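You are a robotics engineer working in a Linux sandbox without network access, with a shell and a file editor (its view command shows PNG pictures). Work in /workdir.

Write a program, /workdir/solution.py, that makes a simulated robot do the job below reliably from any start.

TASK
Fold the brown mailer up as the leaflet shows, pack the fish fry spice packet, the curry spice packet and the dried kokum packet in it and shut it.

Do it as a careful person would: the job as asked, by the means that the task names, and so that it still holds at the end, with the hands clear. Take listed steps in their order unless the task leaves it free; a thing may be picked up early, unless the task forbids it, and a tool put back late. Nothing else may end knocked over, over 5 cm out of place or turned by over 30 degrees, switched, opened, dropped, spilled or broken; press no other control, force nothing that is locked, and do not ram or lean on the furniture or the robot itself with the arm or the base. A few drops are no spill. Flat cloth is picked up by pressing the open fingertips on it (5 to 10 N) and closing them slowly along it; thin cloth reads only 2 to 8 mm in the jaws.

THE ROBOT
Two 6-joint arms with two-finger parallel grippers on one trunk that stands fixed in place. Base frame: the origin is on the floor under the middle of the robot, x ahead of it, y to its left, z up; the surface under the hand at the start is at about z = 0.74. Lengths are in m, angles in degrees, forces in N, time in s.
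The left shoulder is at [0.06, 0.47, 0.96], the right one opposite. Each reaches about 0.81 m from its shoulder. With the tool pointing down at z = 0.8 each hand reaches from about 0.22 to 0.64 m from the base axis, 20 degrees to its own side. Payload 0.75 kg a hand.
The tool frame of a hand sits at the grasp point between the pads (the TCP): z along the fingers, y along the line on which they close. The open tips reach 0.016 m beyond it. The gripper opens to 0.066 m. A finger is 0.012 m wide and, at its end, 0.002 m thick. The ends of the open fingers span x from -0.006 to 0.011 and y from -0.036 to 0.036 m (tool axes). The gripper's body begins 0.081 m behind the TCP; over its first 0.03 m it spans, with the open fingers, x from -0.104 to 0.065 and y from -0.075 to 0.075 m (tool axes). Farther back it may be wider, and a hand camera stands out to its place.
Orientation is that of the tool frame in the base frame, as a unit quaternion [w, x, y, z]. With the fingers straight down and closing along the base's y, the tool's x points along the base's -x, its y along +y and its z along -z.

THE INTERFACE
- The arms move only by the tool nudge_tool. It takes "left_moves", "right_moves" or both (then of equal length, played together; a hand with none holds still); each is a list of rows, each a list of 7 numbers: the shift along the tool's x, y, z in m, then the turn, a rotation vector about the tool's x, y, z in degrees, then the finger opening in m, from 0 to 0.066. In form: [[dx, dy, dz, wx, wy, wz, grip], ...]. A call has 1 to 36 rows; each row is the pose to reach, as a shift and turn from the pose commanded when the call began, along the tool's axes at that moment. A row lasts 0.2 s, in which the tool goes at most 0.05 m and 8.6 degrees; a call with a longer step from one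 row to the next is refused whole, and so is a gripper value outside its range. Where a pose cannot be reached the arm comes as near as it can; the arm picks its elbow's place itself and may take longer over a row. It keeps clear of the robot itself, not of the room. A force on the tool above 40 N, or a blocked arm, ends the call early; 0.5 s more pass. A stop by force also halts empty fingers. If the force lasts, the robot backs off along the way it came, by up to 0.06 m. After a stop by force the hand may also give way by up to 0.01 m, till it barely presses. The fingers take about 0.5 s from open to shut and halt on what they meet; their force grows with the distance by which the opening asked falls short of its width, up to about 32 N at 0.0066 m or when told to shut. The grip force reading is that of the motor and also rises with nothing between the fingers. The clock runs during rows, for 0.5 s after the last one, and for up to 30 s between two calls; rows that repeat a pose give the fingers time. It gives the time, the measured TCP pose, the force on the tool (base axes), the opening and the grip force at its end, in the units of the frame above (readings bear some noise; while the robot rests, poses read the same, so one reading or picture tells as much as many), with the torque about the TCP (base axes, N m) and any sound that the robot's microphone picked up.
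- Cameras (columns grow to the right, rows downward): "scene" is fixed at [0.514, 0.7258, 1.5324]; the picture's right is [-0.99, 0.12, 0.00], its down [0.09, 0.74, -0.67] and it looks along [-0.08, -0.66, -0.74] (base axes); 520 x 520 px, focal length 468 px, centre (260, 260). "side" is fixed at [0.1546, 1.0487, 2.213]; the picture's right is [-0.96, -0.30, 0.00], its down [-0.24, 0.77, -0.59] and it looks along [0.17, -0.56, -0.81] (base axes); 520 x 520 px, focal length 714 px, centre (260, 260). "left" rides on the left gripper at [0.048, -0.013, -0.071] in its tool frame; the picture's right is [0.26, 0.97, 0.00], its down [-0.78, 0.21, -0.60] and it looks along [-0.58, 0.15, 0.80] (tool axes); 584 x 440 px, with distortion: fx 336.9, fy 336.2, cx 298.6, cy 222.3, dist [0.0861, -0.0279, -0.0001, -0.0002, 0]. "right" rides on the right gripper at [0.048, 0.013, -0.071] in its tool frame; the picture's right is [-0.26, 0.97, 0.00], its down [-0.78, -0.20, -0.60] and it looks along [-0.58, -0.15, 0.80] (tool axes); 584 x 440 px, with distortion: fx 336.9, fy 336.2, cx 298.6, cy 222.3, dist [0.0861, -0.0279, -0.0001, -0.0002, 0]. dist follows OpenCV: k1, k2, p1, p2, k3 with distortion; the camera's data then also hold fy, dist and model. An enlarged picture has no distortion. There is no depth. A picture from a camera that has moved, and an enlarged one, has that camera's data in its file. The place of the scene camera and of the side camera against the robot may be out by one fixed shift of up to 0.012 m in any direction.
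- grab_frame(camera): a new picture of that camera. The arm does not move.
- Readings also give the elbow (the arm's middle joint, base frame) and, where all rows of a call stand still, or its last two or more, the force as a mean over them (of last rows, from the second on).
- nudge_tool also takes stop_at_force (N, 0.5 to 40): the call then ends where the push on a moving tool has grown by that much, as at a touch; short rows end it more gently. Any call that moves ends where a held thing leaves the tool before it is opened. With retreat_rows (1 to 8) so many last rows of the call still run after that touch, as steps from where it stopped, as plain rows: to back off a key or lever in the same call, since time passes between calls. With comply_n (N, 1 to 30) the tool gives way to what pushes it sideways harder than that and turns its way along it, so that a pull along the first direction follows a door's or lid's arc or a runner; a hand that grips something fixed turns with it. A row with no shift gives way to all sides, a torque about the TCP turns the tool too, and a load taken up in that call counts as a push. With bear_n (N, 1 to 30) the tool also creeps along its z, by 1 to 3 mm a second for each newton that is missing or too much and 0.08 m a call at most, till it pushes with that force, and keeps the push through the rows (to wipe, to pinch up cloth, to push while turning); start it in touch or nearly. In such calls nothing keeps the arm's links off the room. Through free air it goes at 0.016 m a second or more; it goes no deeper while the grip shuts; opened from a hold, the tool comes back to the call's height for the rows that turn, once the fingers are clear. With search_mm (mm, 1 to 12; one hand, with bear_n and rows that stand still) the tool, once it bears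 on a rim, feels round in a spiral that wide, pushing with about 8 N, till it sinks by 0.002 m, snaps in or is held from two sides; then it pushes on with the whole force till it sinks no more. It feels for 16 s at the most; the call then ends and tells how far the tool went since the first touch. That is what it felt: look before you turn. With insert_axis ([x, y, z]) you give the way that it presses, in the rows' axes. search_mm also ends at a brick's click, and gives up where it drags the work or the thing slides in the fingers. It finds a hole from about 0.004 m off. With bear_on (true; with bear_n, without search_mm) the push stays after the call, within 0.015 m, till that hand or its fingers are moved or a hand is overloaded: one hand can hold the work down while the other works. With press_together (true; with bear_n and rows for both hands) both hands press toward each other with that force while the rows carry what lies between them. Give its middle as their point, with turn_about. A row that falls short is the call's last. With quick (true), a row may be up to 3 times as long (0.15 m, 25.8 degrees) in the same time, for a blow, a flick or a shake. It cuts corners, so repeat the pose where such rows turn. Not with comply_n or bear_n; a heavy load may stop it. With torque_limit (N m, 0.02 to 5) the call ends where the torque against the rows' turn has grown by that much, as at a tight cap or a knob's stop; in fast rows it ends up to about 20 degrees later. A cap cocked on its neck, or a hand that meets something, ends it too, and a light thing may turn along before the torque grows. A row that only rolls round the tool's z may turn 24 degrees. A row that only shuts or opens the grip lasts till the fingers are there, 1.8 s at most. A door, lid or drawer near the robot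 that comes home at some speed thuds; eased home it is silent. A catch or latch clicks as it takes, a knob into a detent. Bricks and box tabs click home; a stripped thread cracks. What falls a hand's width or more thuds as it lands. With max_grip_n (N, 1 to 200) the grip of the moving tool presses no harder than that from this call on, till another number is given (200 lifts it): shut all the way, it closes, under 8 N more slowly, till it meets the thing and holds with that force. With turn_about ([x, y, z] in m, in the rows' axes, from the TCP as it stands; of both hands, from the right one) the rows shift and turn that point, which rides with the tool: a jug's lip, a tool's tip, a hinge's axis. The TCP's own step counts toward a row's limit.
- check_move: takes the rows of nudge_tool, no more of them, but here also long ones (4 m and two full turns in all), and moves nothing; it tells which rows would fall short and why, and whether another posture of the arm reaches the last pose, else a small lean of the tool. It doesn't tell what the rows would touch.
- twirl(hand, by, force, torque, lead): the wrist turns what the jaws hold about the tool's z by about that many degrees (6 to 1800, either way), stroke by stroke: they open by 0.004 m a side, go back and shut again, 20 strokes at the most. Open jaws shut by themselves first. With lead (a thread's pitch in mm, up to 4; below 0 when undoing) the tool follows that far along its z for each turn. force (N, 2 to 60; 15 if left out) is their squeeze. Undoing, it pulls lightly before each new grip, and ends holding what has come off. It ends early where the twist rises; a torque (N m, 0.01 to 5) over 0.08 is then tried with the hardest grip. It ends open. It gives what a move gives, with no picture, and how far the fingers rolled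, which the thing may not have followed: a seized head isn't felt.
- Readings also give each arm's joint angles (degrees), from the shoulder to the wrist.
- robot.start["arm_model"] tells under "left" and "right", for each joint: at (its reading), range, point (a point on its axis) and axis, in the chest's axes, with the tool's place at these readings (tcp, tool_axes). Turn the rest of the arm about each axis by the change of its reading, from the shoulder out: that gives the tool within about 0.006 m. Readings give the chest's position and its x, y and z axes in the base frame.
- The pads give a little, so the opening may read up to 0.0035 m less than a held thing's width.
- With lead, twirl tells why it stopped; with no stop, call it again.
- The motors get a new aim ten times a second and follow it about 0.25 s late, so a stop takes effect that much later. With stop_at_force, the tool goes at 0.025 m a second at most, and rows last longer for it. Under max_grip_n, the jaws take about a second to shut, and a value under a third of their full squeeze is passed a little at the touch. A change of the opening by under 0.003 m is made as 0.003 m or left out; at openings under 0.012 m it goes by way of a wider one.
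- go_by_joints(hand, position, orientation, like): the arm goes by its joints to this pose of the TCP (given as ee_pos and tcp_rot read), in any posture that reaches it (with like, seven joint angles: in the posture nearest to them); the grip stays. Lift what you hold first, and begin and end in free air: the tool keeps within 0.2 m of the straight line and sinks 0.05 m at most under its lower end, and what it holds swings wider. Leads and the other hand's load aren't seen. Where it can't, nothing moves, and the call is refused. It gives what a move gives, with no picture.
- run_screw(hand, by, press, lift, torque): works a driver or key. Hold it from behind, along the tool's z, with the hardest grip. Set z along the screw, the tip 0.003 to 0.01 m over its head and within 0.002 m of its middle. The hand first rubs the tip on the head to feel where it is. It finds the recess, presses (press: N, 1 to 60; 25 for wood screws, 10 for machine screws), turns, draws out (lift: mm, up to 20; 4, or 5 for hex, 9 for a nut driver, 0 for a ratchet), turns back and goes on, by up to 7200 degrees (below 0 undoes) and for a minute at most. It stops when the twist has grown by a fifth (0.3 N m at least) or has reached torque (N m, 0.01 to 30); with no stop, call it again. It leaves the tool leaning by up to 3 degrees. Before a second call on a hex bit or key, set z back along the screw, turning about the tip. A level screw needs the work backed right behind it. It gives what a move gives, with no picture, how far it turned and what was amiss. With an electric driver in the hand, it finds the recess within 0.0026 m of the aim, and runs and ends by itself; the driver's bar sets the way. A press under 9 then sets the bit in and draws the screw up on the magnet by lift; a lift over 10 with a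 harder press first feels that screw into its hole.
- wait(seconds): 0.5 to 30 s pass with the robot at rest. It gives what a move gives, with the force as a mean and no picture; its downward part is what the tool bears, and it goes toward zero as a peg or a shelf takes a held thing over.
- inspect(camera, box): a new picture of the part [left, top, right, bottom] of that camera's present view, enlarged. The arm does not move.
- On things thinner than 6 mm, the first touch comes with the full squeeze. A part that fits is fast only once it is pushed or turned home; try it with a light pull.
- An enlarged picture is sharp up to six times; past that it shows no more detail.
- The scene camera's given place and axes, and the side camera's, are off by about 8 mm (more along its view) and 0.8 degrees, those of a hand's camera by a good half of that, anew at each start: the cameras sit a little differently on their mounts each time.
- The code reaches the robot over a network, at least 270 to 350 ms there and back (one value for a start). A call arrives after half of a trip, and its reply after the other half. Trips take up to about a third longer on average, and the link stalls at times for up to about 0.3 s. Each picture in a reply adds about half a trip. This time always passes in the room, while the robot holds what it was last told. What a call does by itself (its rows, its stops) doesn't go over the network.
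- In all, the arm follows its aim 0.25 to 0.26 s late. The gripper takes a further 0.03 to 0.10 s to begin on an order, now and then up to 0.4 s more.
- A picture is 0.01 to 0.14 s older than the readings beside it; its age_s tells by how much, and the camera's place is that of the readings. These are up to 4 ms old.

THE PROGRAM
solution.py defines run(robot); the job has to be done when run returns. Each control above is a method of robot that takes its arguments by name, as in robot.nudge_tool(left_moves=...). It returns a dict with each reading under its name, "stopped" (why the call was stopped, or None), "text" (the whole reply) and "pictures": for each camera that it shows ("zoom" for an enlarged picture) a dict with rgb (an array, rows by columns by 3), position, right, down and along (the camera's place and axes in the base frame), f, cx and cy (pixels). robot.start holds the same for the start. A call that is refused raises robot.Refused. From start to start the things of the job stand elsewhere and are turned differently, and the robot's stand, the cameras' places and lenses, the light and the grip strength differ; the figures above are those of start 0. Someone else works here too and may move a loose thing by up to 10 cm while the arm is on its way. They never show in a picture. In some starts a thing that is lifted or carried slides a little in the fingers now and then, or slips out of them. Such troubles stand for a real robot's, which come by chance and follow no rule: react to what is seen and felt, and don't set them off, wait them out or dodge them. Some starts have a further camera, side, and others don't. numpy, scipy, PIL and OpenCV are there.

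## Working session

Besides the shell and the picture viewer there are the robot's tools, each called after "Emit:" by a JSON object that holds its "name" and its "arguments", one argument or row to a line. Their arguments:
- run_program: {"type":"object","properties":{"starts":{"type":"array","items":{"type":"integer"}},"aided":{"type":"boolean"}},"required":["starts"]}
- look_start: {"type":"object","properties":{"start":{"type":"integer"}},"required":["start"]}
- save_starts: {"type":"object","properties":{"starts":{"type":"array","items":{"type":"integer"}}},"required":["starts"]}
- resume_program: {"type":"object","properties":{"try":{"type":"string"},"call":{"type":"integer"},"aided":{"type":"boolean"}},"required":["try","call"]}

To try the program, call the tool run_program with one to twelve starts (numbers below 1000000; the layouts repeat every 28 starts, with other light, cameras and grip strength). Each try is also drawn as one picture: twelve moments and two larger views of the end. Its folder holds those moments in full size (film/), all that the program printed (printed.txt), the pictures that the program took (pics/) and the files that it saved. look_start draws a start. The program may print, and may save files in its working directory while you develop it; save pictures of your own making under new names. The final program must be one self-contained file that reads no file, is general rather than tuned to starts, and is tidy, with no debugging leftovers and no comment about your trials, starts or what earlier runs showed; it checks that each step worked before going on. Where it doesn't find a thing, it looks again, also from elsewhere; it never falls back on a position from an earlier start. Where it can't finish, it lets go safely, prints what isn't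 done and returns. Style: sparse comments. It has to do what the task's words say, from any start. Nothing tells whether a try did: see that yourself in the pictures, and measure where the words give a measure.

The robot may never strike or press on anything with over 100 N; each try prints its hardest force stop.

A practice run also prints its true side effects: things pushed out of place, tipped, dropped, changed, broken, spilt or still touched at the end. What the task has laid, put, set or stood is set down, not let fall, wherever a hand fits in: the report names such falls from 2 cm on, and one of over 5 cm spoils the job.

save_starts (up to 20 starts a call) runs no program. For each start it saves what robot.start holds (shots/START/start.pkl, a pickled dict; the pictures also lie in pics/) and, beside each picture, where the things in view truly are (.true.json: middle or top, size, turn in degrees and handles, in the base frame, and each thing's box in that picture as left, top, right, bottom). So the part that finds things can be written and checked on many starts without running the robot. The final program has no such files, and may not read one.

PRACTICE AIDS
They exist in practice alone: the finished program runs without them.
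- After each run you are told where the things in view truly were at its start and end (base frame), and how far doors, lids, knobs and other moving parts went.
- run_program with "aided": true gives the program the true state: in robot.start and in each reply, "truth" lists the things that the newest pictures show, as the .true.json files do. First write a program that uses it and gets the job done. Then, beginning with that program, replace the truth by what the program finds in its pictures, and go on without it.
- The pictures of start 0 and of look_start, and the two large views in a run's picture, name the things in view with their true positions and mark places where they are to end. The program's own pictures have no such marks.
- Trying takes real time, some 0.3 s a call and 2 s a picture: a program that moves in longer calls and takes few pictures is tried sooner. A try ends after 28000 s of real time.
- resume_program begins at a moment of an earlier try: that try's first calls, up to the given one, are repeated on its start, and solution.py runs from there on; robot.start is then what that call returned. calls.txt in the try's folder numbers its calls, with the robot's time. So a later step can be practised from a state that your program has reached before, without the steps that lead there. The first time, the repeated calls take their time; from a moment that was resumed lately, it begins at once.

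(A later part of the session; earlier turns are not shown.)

```bash
cd /workdir && cat src/m_steps.py | sed -n 1,420p
```

```text
# ---------------------------------------------------------------- the job

class Job:
    """Points and leans are given in the mailer's frame for the left hand, and are mirrored for the right."""

    WORK = np.array([0.385, 0.235, -4])
    HOME = np.array([0.33, 0.11, 2])

    def __init__(self, robot):
        self.rig = Rig(robot)
        self.left, self.right = self.rig.left, self.rig.right
        self.scene = Scene(self.rig)
        self.spots, self.packed, self.folded = {}, [], set()
        self.doubts, self.source = {}, None

    def place(self, point, pose=None):
        x, y, yaw = self.scene.pose if pose is None else pose
        return np.array([x, y, TABLE]) + rot_z(yaw) @ point

    def local(self, point):
        return rot_z(-self.scene.pose[2]) @ (point - self.place((0, 0, 0)))

    def towards(self, arm, vector):
        return rot_z(self.scene.pose[2]) @ (np.array(vector, float) * [1, arm.side, 1])

    def at(self, arm, point, lean, grip=0.0, finger=0):
        """Pose with one fingertip, or the middle between both, at a point."""
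        mirror = np.diag([1, arm.side, 1])
        axes = rot_z(self.scene.pose[2]) @ mirror @ (tool(*lean) if np.ndim(lean) == 1 else lean) @ mirror
        return self.place(mirror @ point) - axes @ (TIP + [0, arm.side * finger * grip / 2, 0]), axes, grip

    def view(self, arm, point, heading, slant, distance):
        spot = self.place(np.array(point) * [1, arm.side, 1])
        return arm.viewing(spot, self.scene.pose[2] + arm.side * heading, slant, distance)

    def look(self, arm, *view, still=False, **guesses):
        """Look at the mailer from a view or from where the hand is, and failing that from farther away."""
        if view:
            arm.travel(self.view(arm, *view))
        if not still:
            self.scene.loosen()
        if self.scene.look(arm, **guesses):
            return
        for heading in (-60, -30, -85):
            arm.travel(self.view(arm, (0.03, 0.03, 0.04), heading, 40, 0.42))
            self.scene.loosen()
            if self.scene.look(arm, **{**guesses, 'shift': 0.2, 'turn': 60}):
                return
        raise Trouble('the mailer is not to be seen')

    def press(self, poses, force):
        """Bring hands down on what lies at their poses and keep them pressing: {arm: pose}."""
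        poses = {arm: (p + UP * lowest(axes), axes, grip) for arm, (p, axes, grip) in poses.items()}
        self.rig.go({arm: [(p + UP * 0.008, *rest)] for arm, (p, *rest) in poses.items()})
        self.rig.go({arm: [pose] for arm, pose in poses.items()}, push=-UP * force, step=0.004)
        for _ in range(3):
            gaps = {arm: max(-0.004, arm.aim[0][2] - arm.read()[0][2]) for arm in poses}
            if max(map(abs, gaps.values())) < 0.002:
                return
            self.rig.go({arm: [arm.shifted(-UP * gap)] for arm, gap in gaps.items()}, push=-UP * force)

    def hold(self, arm, point, lean, *view, force=18):
        """Press on a point of the mailer with one hand, and see with the other that it is there."""
        for _ in range(3):
            p, axes, grip = self.at(arm, point, lean)
            far = np.linalg.norm(p - arm.aim[0]) > 0.045
            if arm.push.any():
                self.leave(arm, height=0.05 if far else 0.01)
            if far:
                arm.travel((p + UP * 0.09, axes, grip))
            self.press({arm: (p, axes, grip)}, force)
            self.look(self.right if arm is self.left else self.left, *view)
            note('hold off', ((arm.read()[0] - self.at(arm, point, lean)[0]) @ rot_z(self.scene.pose[2]) * 1e3).round())  #dev
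            if np.linalg.norm((self.at(arm, point, lean)[0] - arm.read()[0])[:2]) < 0.013:
                return
        raise Trouble('the mailer cannot be held down')

    def park(self, arm):
        return np.array([0.3, 0.3 * arm.side + 0.08, 0.98]), tool(-45 * arm.side), OPEN

    def leave(self, *arms, height=0.1):
        self.rig.go({arm: [(arm.read()[0] + UP * z, *arm.aim[1:]) for z in (0, 0.004, height)] for arm in arms})

    def step_aside(self):
        if self.right.push.any():
            self.leave(self.right, height=0.002)
            self.right.go(self.right.shifted(self.towards(self.right, (0, 0.09, 0.06))))

    def slide(self, goal, left_pins):
        """Pin flat parts of the mailer with both hands and move it to goal (x, y, yaw)."""
        start = self.scene.pose
        steps = np.linspace(start, start + 1.1 * (goal - start), 5)
        paths = {}
        for arm, pins in ((self.left, left_pins), (self.right, ((0, -0.215), (0, -0.14), (0.088, -0.12), (0, -0.07)))):
            for pin in pins:
                path = [arm.pointing(self.place([*pin, 2 * HALF], step)) for step in steps]
                if all(clear_of_stand(p, axes) and arm.solve(p, axes) is not None for p, axes, _ in path):
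                    paths[arm] = path
                    break
            else:
                raise Trouble('the mailer is out of reach')
        self.step_aside()
        self.rig.travel({arm: (path[0][0] + UP * 0.09, *path[0][1:]) for arm, path in paths.items()})
        self.press({arm: path[0] for arm, path in paths.items()}, 9)
        moves = {arm: (arm.sent, []) for arm in paths}
        heights = {arm: arm.read()[0][2] - path[0][0][2] - lowest(path[0][1]) for arm, path in paths.items()}
        for i in range(5):
            for arm, path in paths.items():
                p, axes, grip = path[i]
                way = (path[max(i, 1)][0] - path[max(i, 1) - 1][0]) * [1, 1, 0]
                moves[arm][1].extend(arm.rows([(p + UP * (heights[arm] + lowest(axes)), axes, grip)], step=0.01,
                                              push=9 * (0.55 * way / (np.linalg.norm(way) + 0.002) - UP), dwell=0.2))
            count = max(len(rows) for _, rows in moves.values())
            for _, rows in moves.values():
                rows.extend(rows[-1:] * (count - len(rows)))
        self.rig.play(moves)
        self.leave(*paths)
        self.scene.expect_pose(goal, 0.005 + 0.15 * np.linalg.norm((goal - start)[:2]), 2 + 0.15 * abs(goal - start)[2])

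    def near(self, goal, slack=1):
        return np.abs((self.scene.pose - goal) / [0.012, 0.01, 4]).max() < slack

    def bring(self, goal, slack=1, pins=((0, 0.225), (0.035, 0.215), (0, 0.17), (-0.02, 0.13))):
        """Slide the mailer, with its side flaps still flat, until it is near goal."""
        for _ in range(4):
            if self.near(goal, slack):
                return
            self.slide(goal, pins)
            self.look(self.left, (0.05, 0.04, 0.03), -55, 45, 0.32)
            slack = 1.2
        if not self.near(goal, 2):
            raise Trouble('the mailer does not slide into place')

    def pry(self, edge, length, angle):
        """Slide an open left fingertip along the table against a flat flap's edge and lift that by friction."""
        arm, way = self.left, self.towards(self.left, (0, -1, 0))
        p, axes, _ = self.at(arm, (*edge, 0), (-90, 7, -90), OPEN, 1)
        goal = self.place((*edge, 0))

        def pose(ahead, height):
            return p + way * ahead + UP * height, axes, OPEN

        arm.travel(pose(-0.011, 0.07))
        arm.go(pose(-0.011, 0.02), pose(-0.009, 0.008), step=0.015)
        arm.go(pose(-0.007, 0), push=-UP * 4, step=0.003)
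        floor = min(0.001, (arm.tip(1) - goal)[2])
        L = []; rec = lambda: L.append('%.1f/%.1f' % tuple((arm.tip(1) - goal) @ np.column_stack([way, UP]) * 1e3)); rec()  #dev
        arm.go(pose(0, floor), push=way * 8 - UP * 3.5, step=0.002, dwell=0.2)
        rec()  #dev
        ahead, start, rows = np.clip((arm.tip(1) - goal) @ way, 0, 0.004), arm.sent, []
        for a in np.radians(np.r_[0, 4, 9:angle:8, angle]):
            rows += arm.rows([pose(ahead + length * (1 - np.cos(a)), floor + length * np.sin(a))],
                             push=7 * (way * np.cos(a) - UP * np.sin(a)))
        self.rig.play({arm: (start, rows)})
        rec(); self.mark('pried ' + ' '.join(L))  #dev
        arm.go(arm.shifted(-way * 0.004 + UP * 0.002), arm.shifted(-way * 0.025 + UP * 0.02))

    def lift_flap(self, creases, edge, length, angle, heading=-45):
        """Pry a flap on the left up until its creases stay bent."""
        for _ in range(4):
            self.pry(edge, length, angle)
            self.look(self.left, (*edge, 0), heading, 33, 0.23, **{name: np.array([0, 38, 24]) / len(creases) for name in creases})
            if sum(self.scene.angles[name] for name in creases) > 15:
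                return
        raise Trouble('a flap stays flat on the table')

    def find(self):
        self.scene.expect_pose((0.35, 0.18, 0), 0.1, 30)
        self.right.jump(self.park(self.right))
        self.left.jump(self.view(self.left, (0.04, 0, 0), -35, 25, 0.42))
        self.look(self.left, shift=0.2, turn=60)
        self.look(self.left, (0.05, 0, 0), -80, 50, 0.3, still=True)
        self.look(self.left, (0.08, 0.03, 0), 0, 40, 0.26, still=True)
        self.left.travel(self.view(self.left, (0.05, 0, 0), -60, 45, 0.4))
        yaw = self.scene.pose[2]
        self.look(self.right, (0.03, 0.05, 0), yaw - 90, 55, 0.3, still=True)
        self.look(self.right, (0.03, 0.08, 0), yaw - 35, 45, 0.27, still=True)

    def by_flap(self, name, point, skew, roll=-90, **angles):
        """Pose of the left hand that pinches a flap on the left, for these crease angles."""
        axes, shift = frames(angles)[name]
        return self.at(self.left, axes @ [*point, 0] + shift, axes @ tool(skew - 90, 90, roll))

    def by_wing(self, *stations):
        return [self.by_flap('lwing', (0.18, 0.12), -max(0, back + lid - 30) / 2, back=back, lid=lid, lwing=wing)
                for back, lid, wing in stations]

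    def lead(self, there, dwell, back, rise=0.0):
        """Pinch a flap on the left at the first pose, lead it there slowly, pause, and let it go on the way back."""
        arm, (p, axes, _) = self.left, there[0]
        away = self.towards(arm, (0, 0.045, rise))
        arm.travel((p + away + UP * 0.04, axes, 0.036))
        arm.go((p + away, axes, 0.036), (p, axes, 0.036), step=0.015)
        arm.go((p, axes, 0.0), dwell=0.4)
        self.mark('pinched %.1f' % (arm.width() * 1e3))  #dev
        if 0.001 < arm.width() < 0.006:
            arm.go(*there[1:], step=0.006, dwell=dwell)
            self.mark('farthest w %.1f' % (arm.width() * 1e3))  #dev
            arm.go(*back, step=0.02)
        arm.go(arm.shifted(grip=0.036))
        arm.go(arm.shifted(self.towards(arm, (0, 0.07, 0.03))))

    def raise_back(self):
        """Lift the back wall by the lid's left wing, far enough for the lid to clear what stands behind it."""
        self.bring(np.array([np.clip(self.scene.pose[0] - 0.02, 0.295, 0.34), 0.24, 0]), 1,
                   [(0.175, 0.12), (0.09, 0.12), (0, 0.14)])
        self.left.travel(self.view(self.left, (0.08, 0.05, 0), -50, 35, 0.32))
        if self.scene.angles['lwing'] < 18:
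            self.hold(self.right, (0.09, 0.12, 0.003), (-58, 42, 0))
            self.lift_flap(['lwing'], (0.182, 0.1555), 0.0631, 54)
        self.hold(self.right, (max(-0.01, 0.305 - self.scene.pose[0]), 0.05, 0.003), (-50, 42, 0))
        self.lead(self.by_wing((self.scene.angles['back'], 0, 45), (22, 7, 40), (45, 7, 30), (70, 3, 20), (100, -10, 10)), 2,
                  self.by_wing((70, -5, 15), (50, -3, 20)), 0.012)
        self.leave(self.right)
        self.scene.expect(8, lid=-3, lwing=10)
        self.look(self.left, (0.06, 0.03, 0.04), -60, 50, 0.32, back=(0, 25, 45))

    def set_back(self):
        """Bend the back wall well past upright, so that it stays up."""
        self.bring(self.WORK + [0.012, 0, -2])
        self.hold(self.right, (-0.07, 0.06, 0.003), (-62, 45, 0))
        back, lid = self.scene.angles['back'], self.scene.angles['lid']
        stations = [(75, -5, 15), (92, -12, 10), (112, -30, 5), (132, -48, 0), (155, -64, -10), (175, -76, -12)]
        self.lead(self.by_wing((back, lid, 22 if back < 55 else 5), *(s for s in stations if s[0] > back + 25)),
                  6, self.by_wing((135, -60, -10), (110, -50, -10), (92, -40, -5)))
        self.leave(self.right, height=0.04)
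        self.scene.expect(10, lwing=0, rwing=-5, lbe=-24, rbe=-24)
        self.look(self.left, (0.04, 0.03, 0.05), -60, 55, 0.32, back=(42, 70, 87), lid=(-3, -25, -37))

    def back_wall(self):
        self.doubts = dict(back=(0, 25, 45, 70, 87), lid=(0, 0, -3, -25, -37))
        for attempt in range(7):
            if self.folded or self.scene.angles['back'] > (83 if attempt < 4 else 75):
                return
            if self.scene.angles['back'] < 22:
                self.raise_back()
            else:
                self.set_back()
        raise Trouble('the back wall does not stay up')

    def pushing(self, arm, angles, name, edge, depth, lean, grip, finger, aside=0):
        """Pose in which a finger's flank bears on a panel's free edge, or its tip on the panel's outer face."""
        axes, shift = frames(angles)[name]
        heading, tilt = lean
        flank = tool(heading, tilt + (5 if finger > 0 else -20))[:, 2]
        way = flank if flank @ axes[:, 2] < 0 else axes @ rot_z(heading)[:, 0]
        tip = axes @ [*edge, -HALF] + shift + depth * way - 0.003 * (finger < 0) * tool(heading, tilt + 90)[:, 2]
        return self.at(arm, tip, rot(np.radians(aside) * rot_z(heading)[:, 0]) @ tool(heading, tilt, -90), grip, finger)

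    def lift_front(self):
        """Lift the front wall by its left ear, far enough for a finger to get under it."""
        def by_ear(*stations):
            return [self.by_flap('lfe', (-0.092, 0.123), 0.6 * front, front=front, lfe=ear) for front, ear in stations]

        self.hold(self.right, (0.018, 0.068, 0.003), (-76, 46, 0), (-0.06, 0.1, 0), -60, 40, 0.26)
        if self.scene.angles['lfe'] < 20:
            self.lift_flap(['lfe'], (-0.085, 0.148), 0.048, 66, -85)
        self.lead(by_ear((self.scene.angles['front'], 50), (25, 50), (50, 45), (68, 35)), 1, by_ear((45, 30), (32, 28)), 0.012)
        self.scene.expect(8, lfe=25)
        self.look(self.left, (-0.06, 0.03, 0.02), -85, 45, 0.26, front=(0, 22))

    def sweep_front(self):
        """Push the front wall well past upright, so that it stays up."""
        arm = self.left
        self.hold(self.right, (0.024, 0.089, 0.003), (-76, 45, 0))
        angles = np.r_[self.scene.angles['front']:140:12, 146]
        path = [self.pushing(arm, {'front': a}, 'front', (-0.125, -0.026), np.interp(a, (4, 15, 50, 100, 146), (0, 0.013, 0.013, 0.026, 0.018)),
                             (0, np.interp(a, (50, 135), (6, 28))), np.interp(a, (70, 120), (OPEN, 0.03)), 1) for a in angles]
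        path = [(p, axes @ rot_z(180), grip) for p, axes, grip in path]
        clear = self.towards(arm, (-0.008, 0, 0))
        arm.travel((path[0][0] + clear + UP * 0.06, *path[0][1:]))
        arm.go((path[0][0] + clear, *path[0][1:]), step=0.02)
        self.right.go(self.right.aim, push=self.towards(arm, (-4, 0, -18)))
        arm.go(*path, step=0.003, dwell=5)
        self.mark('front held')  #dev
        self.right.go(self.right.aim, push=-UP * 18)
        back = path[max(0, np.searchsorted(angles, 66) - 1):][::-1]
        arm.go(*back, (back[-1][0] + clear + UP * 0.07, *back[-1][1:]), step=0.02)
        self.scene.expect(15, lfe=5, rfe=-5)
        self.look(arm, (-0.02, 0.03, 0.04), -100, 45, 0.3, front=(15, 40, 60, 80))

    def front_wall(self):
        self.doubts = dict(front=(0, 20, 50, 78))
        sweeps = 0
        for _ in range(7):
            if self.folded:
                break
            self.bring(self.WORK, 2)
            if self.scene.angles['front'] > (70 if sweeps < 2 else 58):
                break
            if self.scene.angles['front'] < 11:
                self.lift_front()
            else:
                self.sweep_front()
                sweeps += 1
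        else:
            raise Trouble('the front wall does not stay up')
        self.step_aside()
        zoom(self)  #dev

    def hold_front(self):
        """Keep the front wall upright and the mailer down with the right hand."""
        arm, lean = self.right, (-90, 45, 0)
        self.look(self.left, (0, 0.07, 0.03), -80, 50, 0.27)
        p, axes, grip = self.at(arm, on(self.scene.angles, 'front', -0.107, 0.065), lean, 0.05)
        arm.travel((p - 0.05 * axes[:, 2], axes, grip))
        arm.go((p, axes, grip))
        pose = self.at(arm, (-0.0515, 0.065, 0.056), lean)
        arm.go(pose, step=0.004, dwell=0.6)
        self.mark('front pinched %.1f' % (arm.width() * 1e3))  #dev
        if not 0.001 < arm.width() < 0.006:
            raise Trouble('the front wall is not in the grip')
        arm.go(pose, push=-UP * 10)
        self.scene.expect(3, front=88)
        self.scene.expect_pose()
        self.look(self.left)

    def fold_in(self, arm, crease, axes, finger, radii, start):
        """Push a side flap round its crease with one finger and pinch it flat; tell whether both layers were felt."""
        def pose(inside, outside, grip, finger):
            return self.at(arm, crease + axes @ [inside, outside, 0], axes @ tool(-90, 50, 0), grip, finger)

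        def station(angle, radius, gap):
            c, s = np.cos(np.radians(angle)), np.sin(np.radians(angle))
            inside = radius * s - 0.004 * c
            return pose(finger * inside, radius * c + 0.004 * s, max(0, inside + gap), finger)

        path = [station(a, np.interp(a, (45, 110), radii), 0.014) for a in (start, -10, 20, 45, 70, 90, 110)]
        path.append(station(135, radii[1] - 0.005, 0.008))
        out = self.towards(arm, (0, 0.05, 0.02))
        arm.travel((path[0][0] + out, *path[0][1:]))
        arm.go(*path, step=0.012)
        arm.go(pose(finger * 0.0015, -0.016, 0.0, 0), step=0.006, dwell=1)
        self.mark('flap pinched %.1f' % (arm.width() * 1e3))  #dev
        double = 0.0028 < arm.width() < 0.008
        arm.go(*path[:4:-1], (path[5][0] + out, *path[5][1:]), step=0.012)
        self.mark('flap free')  #dev
        return double

    def fold_ears(self, arm, *view):
        for end, name in ((1, arm.name[0] + 'be'), (-1, arm.name[0] + 'fe')):
            self.doubts = {name: (-10, 40, 90)}
            for _ in range(3):
                if name in self.folded:
                    break
                if self.fold_in(arm, np.array([end * 0.0515, 0.1, 0.014]), np.eye(3), -end, (0.03, 0.03), -65):
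                    self.scene.expect(2, **{name: 94})
                else:
                    self.look(arm, *view, **self.doubts)
                if self.scene.angles[name] > 86:
                    self.folded.add(name)
            if name not in self.folded:
                raise Trouble(f'an ear on the {arm.name} does not fold in')

    def left_ears(self):
        self.fold_ears(self.left, (0, 0.09, 0.03), -80, 40, 0.25)

    def rolling(self, arm, stations, depth=0.024):
        """Poses that lead an inner wall through stations (outer wall, knee, tilt, opening)."""
        return [self.pushing(arm, {'lout': out, 'ltop': knee / 4, 'lin': knee * 3 / 4}, 'lin', (-0.018, 0.2555), depth,
                             (-90, tilt), grip, -1, 6) for out, knee, tilt, grip in stations]

    def astride(self, arm, y, z, grip=0.0, finger=0):
        return self.at(arm, (-0.018, y, z), rot_y(-6) @ tool(-90, 0, -90), grip, finger)

    def roll_over(self, arm, *stations):
        """Roll a side wall over its ears, ending with the fingers astride it."""
        path = self.rolling(arm, [*stations, (70, 65, 15, 0.05), (85, 80, 5, OPEN), (90, 100, 0, OPEN),
                                  (90, 120, 0, 0.056), (90, 140, 0, 0.044), (90, 160, 0, 0.028)])
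        start = path[0][0] + self.towards(arm, (0, 0.012, 0.002))
        arm.travel((start + UP * 0.06, *path[0][1:]))
        arm.go((start, *path[0][1:]))
        arm.go(*path, step=0.012)
        self.mark('rolled')  #dev

    def fork(self, arm, upper, lower, height):
        """Pose with one fingertip on a side wall's top and the other against its inner wall."""
        across = np.array([0.042, upper - lower, 0.022])
        width = np.linalg.norm(across)
        y = across / width
        z = rot(y * np.radians(25)) @ np.cross(y, [0, -1, 0])
        z /= np.linalg.norm(z)
        return self.at(arm, (0.034, upper, height), np.column_stack([np.cross(y, z), y, z]), width, 1)

    def drag_home(self, arm):
        """Pinch a rolled wall low down, then push its inner wall outward and drag it down with one fingertip."""
        arm.go(self.astride(arm, 0.1, 0.03, 0.04), self.astride(arm, 0.1, 0.013, 0.04), step=0.008)
        arm.go(self.astride(arm, 0.1, 0.014), dwell=0.6)
        self.m(arm, 'pinched')  #dev
        offset = np.clip((arm.read()[0] - arm.aim[0]) @ self.towards(arm, (0, 1, 0)), -0.003, 0.003)
        arm.go(self.astride(arm, 0.0955 + offset, 0.02, 0.02, -1), step=0.003)
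        arm.go(self.astride(arm, 0.099 + offset, 0.02, 0.02, -1), push=self.towards(arm, (0, 3, 0)), step=0.001)
        self.m(arm, 'pushed')  #dev
        arm.go(self.astride(arm, 0.099 + offset, 0.012, 0.02, -1), push=self.towards(arm, (0, 3, -4)), step=0.001)
        self.m(arm, 'dragged')  #dev
        arm.go(self.astride(arm, 0.09 + offset, 0.014, 0.02, -1), self.astride(arm, 0.09, 0.03, 0.02, -1),
               self.astride(arm, 0.09, 0.06, 0.05, -1), step=0.012)
        return offset

    def press_home(self, arm, upper, offset):
        """Press a rolled wall's top down while the other finger holds its inner wall closed."""
        def push(outward, down):
            return self.towards(arm, (0, outward, -down))

        hover = self.fork(arm, upper + offset, 0.091 + offset, 0.089)
        arm.go(hover, push=push(3.5, 0), step=0.012)
        self.m(arm, 'hover')  #dev
        arm.go(self.fork(arm, upper + offset, 0.091 + offset, 0.081), push=push(4, 4), step=0.002)
        self.m(arm, 'landed')  #dev
        for lower in (0.0925 + offset, 0.0955 + offset):
            arm.go(self.fork(arm, 0.1 + offset, lower, 0.08), push=push(4, 5), step=0.001, turn=2)
            self.m(arm, 'closed')  #dev
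            arm.go(self.fork(arm, 0.1 + offset, lower, 0.075), push=push(7, 24), step=0.0008, dwell=0.4)
            self.m(arm, 'pressed')  #dev
            if self.rig.clicks or arm.tip(1)[2] < TABLE + 0.07:
                break
        arm.go(hover, step=0.004)
        arm.go(self.astride(arm, 0.09, 0.06, 0.05, -1), step=0.012)
```

```bash
cd /workdir && cat src/m_steps.py | sed -n 420,800p
```

```text
        arm.go(self.astride(arm, 0.09, 0.06, 0.05, -1), step=0.012)

    def m(self, arm, t):  #dev
        R = rot_z(-self.scene.pose[2]); o = self.place([0, 0, 0])  #dev
        self.mark('%s up %s low %s F %s click %d' % (t, (R @ (arm.tip(1) - o) * 1e3).round(1), (R @ (arm.tip(-1) - o) * 1e3).round(1), arm.force().round(), self.rig.clicks))  #dev

    def latch(self, arm):
        """Work a rolled wall's tab into its slot, until it clicks."""
        self.rig.clicks = 0
        for upper in (0.103, 0.105, 0.101):
            offset = self.drag_home(arm)
            if not self.rig.clicks:
                self.press_home(arm, upper, offset)
            if self.rig.clicks:
                name = arm.name[0]
                self.scene.expect(0.5, **{name + 'out': 90, name + 'top': 82, name + 'in': 97.5, name + 'fe': 89.5, name + 'be': 89.5})
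                self.scene.expect(1, front=89, back=88.5)
                return
        raise Trouble(f'the {arm.name} side wall does not latch')

    def left_side(self):
        arm = self.left
        self.doubts = dict(lout=(0, 0, 25, 50), ltop=(0, 3, 10, 25), lin=(0, 25, 35, 70))
        self.look(arm, (0, 0.17, 0), -80, 35, 0.27)
        if self.scene.angles['ltop'] + self.scene.angles['lin'] < 15:
            self.lift_flap(['ltop', 'lin'], (-0.026, 0.2555), 0.0757, 70)
        self.roll_over(arm, (0, 26, 30, 0), (0, 40, 30, 0), (0, 55, 30, 0), (25, 60, 30, 0), (50, 60, 25, 0.02))

    def left_latch(self):
        self.latch(self.left)
        self.left.go(self.left.shifted(UP * 0.04), self.left.shifted(self.towards(self.left, (0, 0.04, 0.06))))
        self.right.go(self.right.shifted(grip=0.03))
        self.right.go(self.right.shifted(-0.09 * self.right.aim[1][:, 2]))

    def take_wall(self):
        """Take the mailer by its finished left wall."""
        arm = self.left
        self.look(arm, (0, 0, 0.03), -70, 35, 0.3)
        arm.travel(self.astride(arm, 0.1, 0.11, 0.036))
        arm.go(self.astride(arm, 0.1, 0.04, 0.036), step=0.015)
        arm.go(self.astride(arm, 0.1, 0.04), dwell=0.4)
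        self.mark('wall held %.1f' % (arm.width() * 1e3))  #dev
        if not 0.005 < arm.width() < 0.013:
            raise Trouble('the left wall is not in the grip')
        self.held = arm.read()[0] - arm.aim[0]
        self.carry(self.scene.pose)

    def carry(self, goal, tip=0):
        """Move the mailer by its left wall to goal, and stand it there or tip it on its left edge."""
        arm, start, edge = self.left, self.scene.pose, np.array([0, 0.1045, 0])
        turn = rot([-np.radians(tip), 0, 0])
        point = edge + turn @ ([-0.018, 0.1, 0.04] - edge) + UP * self.held[2]
        path = []
        for pose in np.linspace(start, goal, 4)[1:]:
            self.scene.expect_pose(pose)
            path.append(self.at(arm, point, turn @ rot_y(-6) @ tool(-90, 0, -90)))
        if tip or np.any(goal != start):
            arm.go(*[(p + UP * 0.002, *rest) for p, *rest in path], step=0.015, turn=3, dwell=0.2)
        if not tip:
            arm.go(path[-1], push=-UP * 8, step=0.002)
        self.mark('carried')  #dev

    def put_home(self):
        """Bring the mailer, by its left wall, to where both hands reach it well."""
        if not self.near(self.HOME, 2):
            self.right.travel(self.park(self.right))
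            if not self.left.push.any():
                self.take_wall()
            self.carry(self.HOME)
            self.left.go(self.left.shifted(grip=0.036))
            self.leave(self.left, height=0.07)
            self.look(self.left, (0, -0.04, 0.04), -80, 40, 0.3)

    def raise_right(self):
        """Tip the mailer so that a finger gets under its right flap, and bend that up."""
        arm = self.right

        def under(y, z):
            return self.at(arm, (-0.018, y, z), tool(-90, 42, -90))

        self.look(arm, (0, 0.13, 0.02), -80, 55, 0.27)
        self.carry(self.scene.pose, 12)
        arm.travel(under(0.28, 0.08))
        arm.go(under(0.265, 0.024), under(0.232, 0.022), under(0.228, 0.046), step=0.012)
        self.mark('under')  #dev
        self.carry(self.scene.pose)
        path = self.rolling(arm, [(30, 14, 42, 0), (45, 25, 42, 0), (60, 45, 42, 0)], 0.03)
        arm.go(*path, step=0.012, dwell=0.6)
        self.mark('raised')  #dev
        arm.go(*path[1::-1], under(0.27, 0.08), step=0.02)
        self.scene.expect(8, rtop=2, rin=15)
        self.look(arm, (0, 0.14, 0.04), -40, 50, 0.28, rout=(0, 30))

    def right_ears(self):
        if self.scene.angles['rout'] < 10:
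            self.take_wall()
            self.carry(np.array([0.375, 0.24, -4]))
            self.look(self.right, (0, 0.09, 0.03), -70, 55, 0.25)
            self.fold_ears(self.right, (0, 0.09, 0.03), -70, 55, 0.25)

    def right_flap(self):
        self.doubts = dict(rout=(0, 30, 50), rtop=(0, 3, 25), rin=(0, 15, 70))
        for _ in range(3):
            if self.scene.angles['rout'] < 10:
                self.raise_right()
        if self.scene.angles['rout'] < 10:
            raise Trouble('the right flap stays flat on the table')

    def hold_wall(self, arm, *view):
        self.hold(arm, (-0.012, 0.093, 0.072), (-75, 55, 0), *view, force=12)

    def right_side(self):
        self.put_home()
        self.hold_wall(self.left, (0, 0.1, 0.04), -40, 45, 0.28)
        now = self.scene.angles
        self.roll_over(self.right, (now['rout'], now['rtop'] + now['rin'], 30, 0), (45, 45, 28, 0), (55, 58, 22, 0.02))

    def right_latch(self):
        self.latch(self.right)
        self.leave(self.left, self.right, height=0.07)
        zoom(self)  #dev

    def glance(self, point, *view):
        """Look at a part of the table with the right hand and note the packets there."""
        self.right.travel(self.right.viewing(np.array(point), *view))
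        self.scene.snap(self.right)
        fits = {name: self.scene.packet(name, TABLE + 0.012) for name in PACKETS if name not in self.packed}
        self.spots.update({name: spot for name, (spot, share) in fits.items()
                           if share > (0.7 if name in self.spots else 0.45)})
        note('glance', *['%s %.2f %s' % (k[:4], s, '' if x is None else terr(k, x)) for k, (x, s) in fits.items()])  #dev
        return fits

    def handling(self, spot):
        """Heading, tilt and pose for taking a packet, and the pose for laying it in; None where it is out of reach.

        The fingers do not fit down to the mailer's floor, so a low packet is held near one end and set on the other.
        """
        arm, floor = self.right, 2 * HALF + PACKET[2] * len(self.packed)
        options = []
        for heading, end, lean, extra in product((spot[3], spot[3] + 180), (1, -1), (14, 18, 22, 26, 30), (0, 0.008, 0.016)):
            height = max(0.038, floor + 0.0065) + extra
            pitch = np.degrees(np.arcsin((height - floor - 0.0065) / 0.078))
            tilt, along = lean - end * pitch, end * (0.028 if pitch > 1 else 0.01)
            tips = (spot[:3] + rot_z(heading) @ [along, 0, -0.001], self.place((0, along, height)))
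            take, lay = ((tip - axes @ TIP, axes, 0.0)
                         for tip, axes in zip(tips, (tool(heading, tilt), tool(self.scene.pose[2] + 90, lean))))
            joints = [arm.solve(p + UP * z, axes) for p, axes, _ in (take, lay) for z in (0, 0.1)]
            if (all(q is not None and q[2] > 28 and q[4] > 18 for q in joints) and tilt < 42
                    and take[0][0] - 0.11 * take[1][0, 2] > 0.255):
                cost = abs(tilt) + lean + 3000 * extra + 0.1 * abs(joints[0][5] - joints[2][5])
                options.append((cost, heading, tilt, take, lay))
        return min(options, key=lambda option: option[0])[1:] if options else None

    def locate(self, name):
        """Find a packet, and measure it from close by with the hand turned as for taking it."""
        for overview in ((0.47, -0.24), (0.36, -0.2), (0.5, -0.4), (0.56, -0.1), (0.33, -0.42), (0.4, 0.05)):
            if name not in self.spots:
                self.glance((*overview, TABLE), 30, 27, 0.42)
            for _ in range(3):
                if name not in self.spots:
                    break
                guess = self.spots.pop(name)
                heading, tilt = (self.handling(guess) or (30, 20))[:2]
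                spot, share = self.glance(guess[:3], heading, tilt + 27, 0.23)[name]
                if share > 0.68 and np.linalg.norm(spot[:2] - guess[:2]) < 0.03:
                    return self.spots.pop(name)
        raise Trouble(f'the {name} packet is not to be seen')

    def pull(self, spot):
        """Drag a packet towards the right shoulder with a fingertip."""
        arm = self.right
        way = (arm.shoulder - spot[:3]) * [1, 1, 0]
        way /= np.linalg.norm(way)
        pose = arm.pointing(spot[:3] + UP * PACKET[2] / 2)
        arm.travel((pose[0] + UP * 0.06, *pose[1:]))
        self.press({arm: pose}, 5)
        arm.go(arm.shifted(way * 0.075), push=2.5 * way - 5 * UP, step=0.008)
        self.leave(arm)

    def take(self, pose):
        """Grasp a packet and lift it; tell whether it is held."""
        arm, (p, axes, _) = self.right, pose
        arm.travel((p - axes[:, 2] * 0.05, axes, OPEN))
        arm.go((p - axes[:, 2] * 0.018, axes, OPEN), step=0.015, dwell=0.2)
        arm.settle()
        arm.go((p, axes, OPEN), step=0.005)
        self.mark('down %s' % ((arm.read()[0] - pose[0]) @ axes * 1e3).round(1))  #dev
        if arm.read()[0][2] < p[2] + 0.005:
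            arm.grip(0, 18)
        self.mark('gripped %.1f' % (arm.width() * 1e3))  #dev
        if not self.holding():
            arm.grip(OPEN)
        arm.go(arm.shifted(UP * 0.02), arm.shifted(UP * 0.065), step=0.02)
        return self.holding()

    def holding(self):
        return 0.048 < self.right.width() < 0.061

    def lay(self, pose):
        """Carry the held packet in from the right, past the lid, and set it down in the mailer."""
        arm, (p, axes, _) = self.right, pose
        above = p + UP * (TABLE + 0.13 - (p + axes @ TIP)[2])
        beside = above + self.towards(arm, (-0.01, 0.22, 0))
        arm.go(*arm.route((beside, axes, 0.0)), (above, axes, 0.0), step=0.045, turn=8.4)
        if self.holding():
            arm.go((p + UP * 0.03, axes, 0.0), step=0.02)
            arm.settle()
            arm.go((p, axes, 0.0), step=0.006)
            self.mark('laid %s w %.1f' % (((arm.read()[0] - pose[0]) * 1e3).round(1), arm.width() * 1e3))  #dev
        arm.grip(0.061)
        arm.go((above, axes, 0.061), step=0.02)

    def inside(self, name):
        """Look into the mailer and tell whether the packet lies there."""
        self.look(self.right, (0, 0, 0.03), -80, 35, 0.27)
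        spot, share = self.scene.packet(name, TABLE + 0.011 + PACKET[2] * len(self.packed))
        note('inside', name, share, '' if spot is None else terr(name, spot), tpack(name))  #dev
        return share > 0.3 and np.all(np.abs(self.local(spot[:3])) < [0.04, 0.07, 0.065])

    def pack(self):
        arm = self.right
        self.doubts, self.spots = {}, {}
        self.rig.travel({self.left: self.view(self.left, (0, 0.1, 0.03), -80, 50, 0.36),
                         arm: self.view(arm, (0, 0, 0.03), -80, 35, 0.27)})
        self.look(arm)
        self.put_home()
        waiting, postponed = [name for name in PACKETS if name not in self.packed], set()
        for _ in range(10):
            name = waiting[0]
            arm.travel(self.view(arm, (0, 0.2, 0.03), -60, 30, 0.3))
            spot = self.locate(name)
            plan = self.handling(spot)
            x, y, _ = self.local(spot[:3])
            if plan is None or -0.13 < x < 0.2 and y > -0.17:
                if name in postponed or len(waiting) == 1:
                    self.pull(spot)
                else:
                    postponed.add(name)
                    waiting.append(waiting.pop(0))
                continue
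            self.source = plan[2]
            if self.take(plan[2]):
                self.lay(plan[3])
            self.source = None
            if self.inside(name):
                self.packed.append(waiting.pop(0))
            if not waiting:
                zoom(self)  #dev
                return
        raise Trouble(f'the {waiting[0]} packet is not in the mailer')

    def fold_tuck(self):
        """Bend the tuck flap in, and leave the lid upright."""
        def by_tuck(*stations):
            return [self.by_flap('tuck', (0.264, 0.066), 0, 90, back=89, lid=lid, tuck=tuck) for lid, tuck in stations]

        self.doubts = dict(lid=(-30, 3, 25, 50, 90), tuck=(0, 70, 70, 65, 88))
        self.put_home()
        for _ in range(4):
            lid, tuck = self.scene.angles['lid'], self.scene.angles['tuck']
            if tuck > 55 and -8 < lid < 15:
                return
            if not self.right.push.any():
                self.hold_wall(self.right, (0.08, 0.03, 0.13), -45, 65, 0.3)
                lid, tuck = self.scene.angles['lid'], self.scene.angles['tuck']
            if self.folded & {'lwing', 'rwing'}:
                self.lead(by_tuck((lid, tuck), (lid / 2, 75), (-2, 80)), 2, by_tuck((3, 70)))
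            else:
                self.lead(by_tuck((lid, tuck), (lid + 10, max(tuck, 30)), (-8, max(tuck, 60)), (4, 95), (16, 130)), 3,
                          by_tuck((8, 100), (3, 75)))
            self.scene.expect(8, **{name: -5 for name in ('lwing', 'rwing') if name not in self.folded})
            self.look(self.left, (0.04, 0.03, 0.12), -55, 70, 0.3, lid=(lid, 3, 3, 3), tuck=(tuck, 45, 90, 72))
        raise Trouble('the tuck flap does not stay bent')

    def fold_wing(self, arm, other):
        name, view = arm.name[0] + 'wing', ((0.04, 0.05, 0.11), -55, 70, 0.28)
        self.doubts = {name: (0, 30, 70)}
        if name not in self.folded and not other.push.any():
            self.hold_wall(other, *view)
        for _ in range(3):
            if name in self.folded:
                break
            now = self.scene.angles
            lid = max(now['lid'] + 4, 3)
            crease = on({**now, 'lid': lid}, 'lid', 0.172, 0.0924)
            if self.fold_in(arm, crease, rot_y(90 - now['back'] - lid), -1, (0.052, 0.036), -45):
                self.folded.add(name)
                self.scene.expect(2, **{name: 94, 'lid': lid - 4})
            else:
                self.scene.expect(8, lid=lid)
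                self.look(arm, *view, **self.doubts)
        if name not in self.folded:
            raise Trouble(f'the {arm.name} wing does not fold in')
        if other.push.any():
            self.leave(other, height=0.03)

    def left_wing(self):
        self.fold_wing(self.left, self.right)

    def right_wing(self):
        self.fold_wing(self.right, self.left)
        self.right.travel(self.park(self.right))
        zoom(self)  #dev

    def ridge(self, lid, tuck, on_lid, on_tuck, gap=0.0):
        """Pose of the left hand with one fingertip on the lid's outer face and the other on the tuck flap's."""
        angles = {'back': 89, 'lid': lid, 'tuck': tuck}
        a, b = (on(angles, name, 0.224 + x, 0.02, -0.003 - gap) for name, x in (('lid', -on_lid), ('tuck', on_tuck)))
        lean = rot_y(-np.degrees(np.arctan2(a[2] - b[2], a[0] - b[0]))) @ tool(-90, np.interp(lid, (0, 40), (35, 8)), 0)
        return self.at(self.left, a, lean, min(OPEN, np.linalg.norm(a - b)), 1)

    def on_lid(self, lid, back, turn):
        return self.at(self.left, on({'back': 89, 'lid': lid}, 'lid', 0.224 - back, 0.02, -0.004),
                       rot_y(turn) @ tool(-90, 8, 0), OPEN, 1)

    def shut(self):
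        self.doubts = dict(lid=(3, 25, 50, 90), tuck=(70, 70, 65, 88))
        arm = self.left
        self.look(arm, (0.02, 0.05, 0.11), -65, 65, 0.28)
        lid, tuck = self.scene.angles['lid'], self.scene.angles['tuck']
        p, axes, grip = self.ridge(lid, tuck, 0.02, 0.035, 0.007)
        arm.travel((p - 0.06 * axes[:, 2] + UP * 0.03, axes, grip))
        arm.go((p - 0.03 * axes[:, 2], axes, grip), (p, axes, grip), step=0.015)
        self.mark('astride')  #dev
        arm.go(*(self.ridge(*station) for station in ((15, tuck, 0.025, 0.036), (28, 95, 0.032, 0.038), (38, 116, 0.036, 0.038))),
               step=0.008, turn=5)
        self.mark('tuck in')  #dev
        for station in ((50, 116, 0.036, 0.038), (66, 111, 0.036, 0.035)):
            arm.go(self.ridge(*station), push=-UP * 2.5, step=0.005)
            self.mark((station, (arm.read()[0] - arm.aim[0]).round(3)))  #dev
        for station in ((73, 0.036, -12), (82, 0.036, 0), (91, 0.036, 8)):
            arm.go(self.on_lid(*station), push=-UP * 3, step=0.006, turn=4)
            self.mark((station, (arm.read()[0] - arm.aim[0]).round(3)))  #dev
        arm.go(arm.aim, push=-UP * 10, dwell=2)
        self.mark('pressed %d' % self.rig.clicks)  #dev
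        self.leave(arm)
        self.mark('left')  #dev
        self.scene.expect(5, lwing=92, rwing=92)
        self.look(arm, (0, 0.03, 0.07), -55, 55, 0.28, lid=(30, 50, 75, 90), tuck=(70, 60, 95, 90))
        zoom(self)  #dev
        if self.scene.angles['lid'] < 85:
            raise Trouble('the lid does not stay shut')

    def withdraw(self):
        """Put back a packet that is still held, let go of the mailer and take both hands away."""
        if self.source and self.holding():
            p, axes, _ = self.source
            self.leave(self.right, height=max(0.005, TABLE + 0.15 - self.right.read()[0][2]))
            self.right.go(*self.right.route((p + UP * 0.06, axes, 0.0)), (p, axes, 0.0), step=0.02)
            self.right.grip(OPEN)
        self.source = None
        for arm in sorted((self.left, self.right), key=lambda arm: arm.push.any()):
            p, axes = arm.read()
            grip = min(OPEN, arm.width() + 0.02 * (arm.width() > 0.001))
            arm.go((p, axes, grip), dwell=0.4)
            if p[2] < TABLE + 0.2:
                back = p - 0.04 * axes[:, 2] + UP * 0.01
                arm.go((p + UP * 0.003, axes, grip), (back, axes, grip), (back + UP * 0.06, axes, grip), step=0.02)
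        for arm in (self.left, self.right):
            arm.travel(self.park(arm))

    def take_stock(self):
        self.withdraw()
        self.look(self.left, (0.04, 0.03, 0.05), -60, 50, 0.34, **self.doubts)

    TASKS = {
        'find the mailer': (find,),
        'fold up the front, back and left walls': (back_wall, front_wall, hold_front, left_ears, left_side, left_latch),
        'fold up the right wall': (right_ears, right_flap, right_side, right_latch),
        'pack the packets': (pack,),
        'shut the lid': (fold_tuck, left_wing, right_wing, shut),
    }
```

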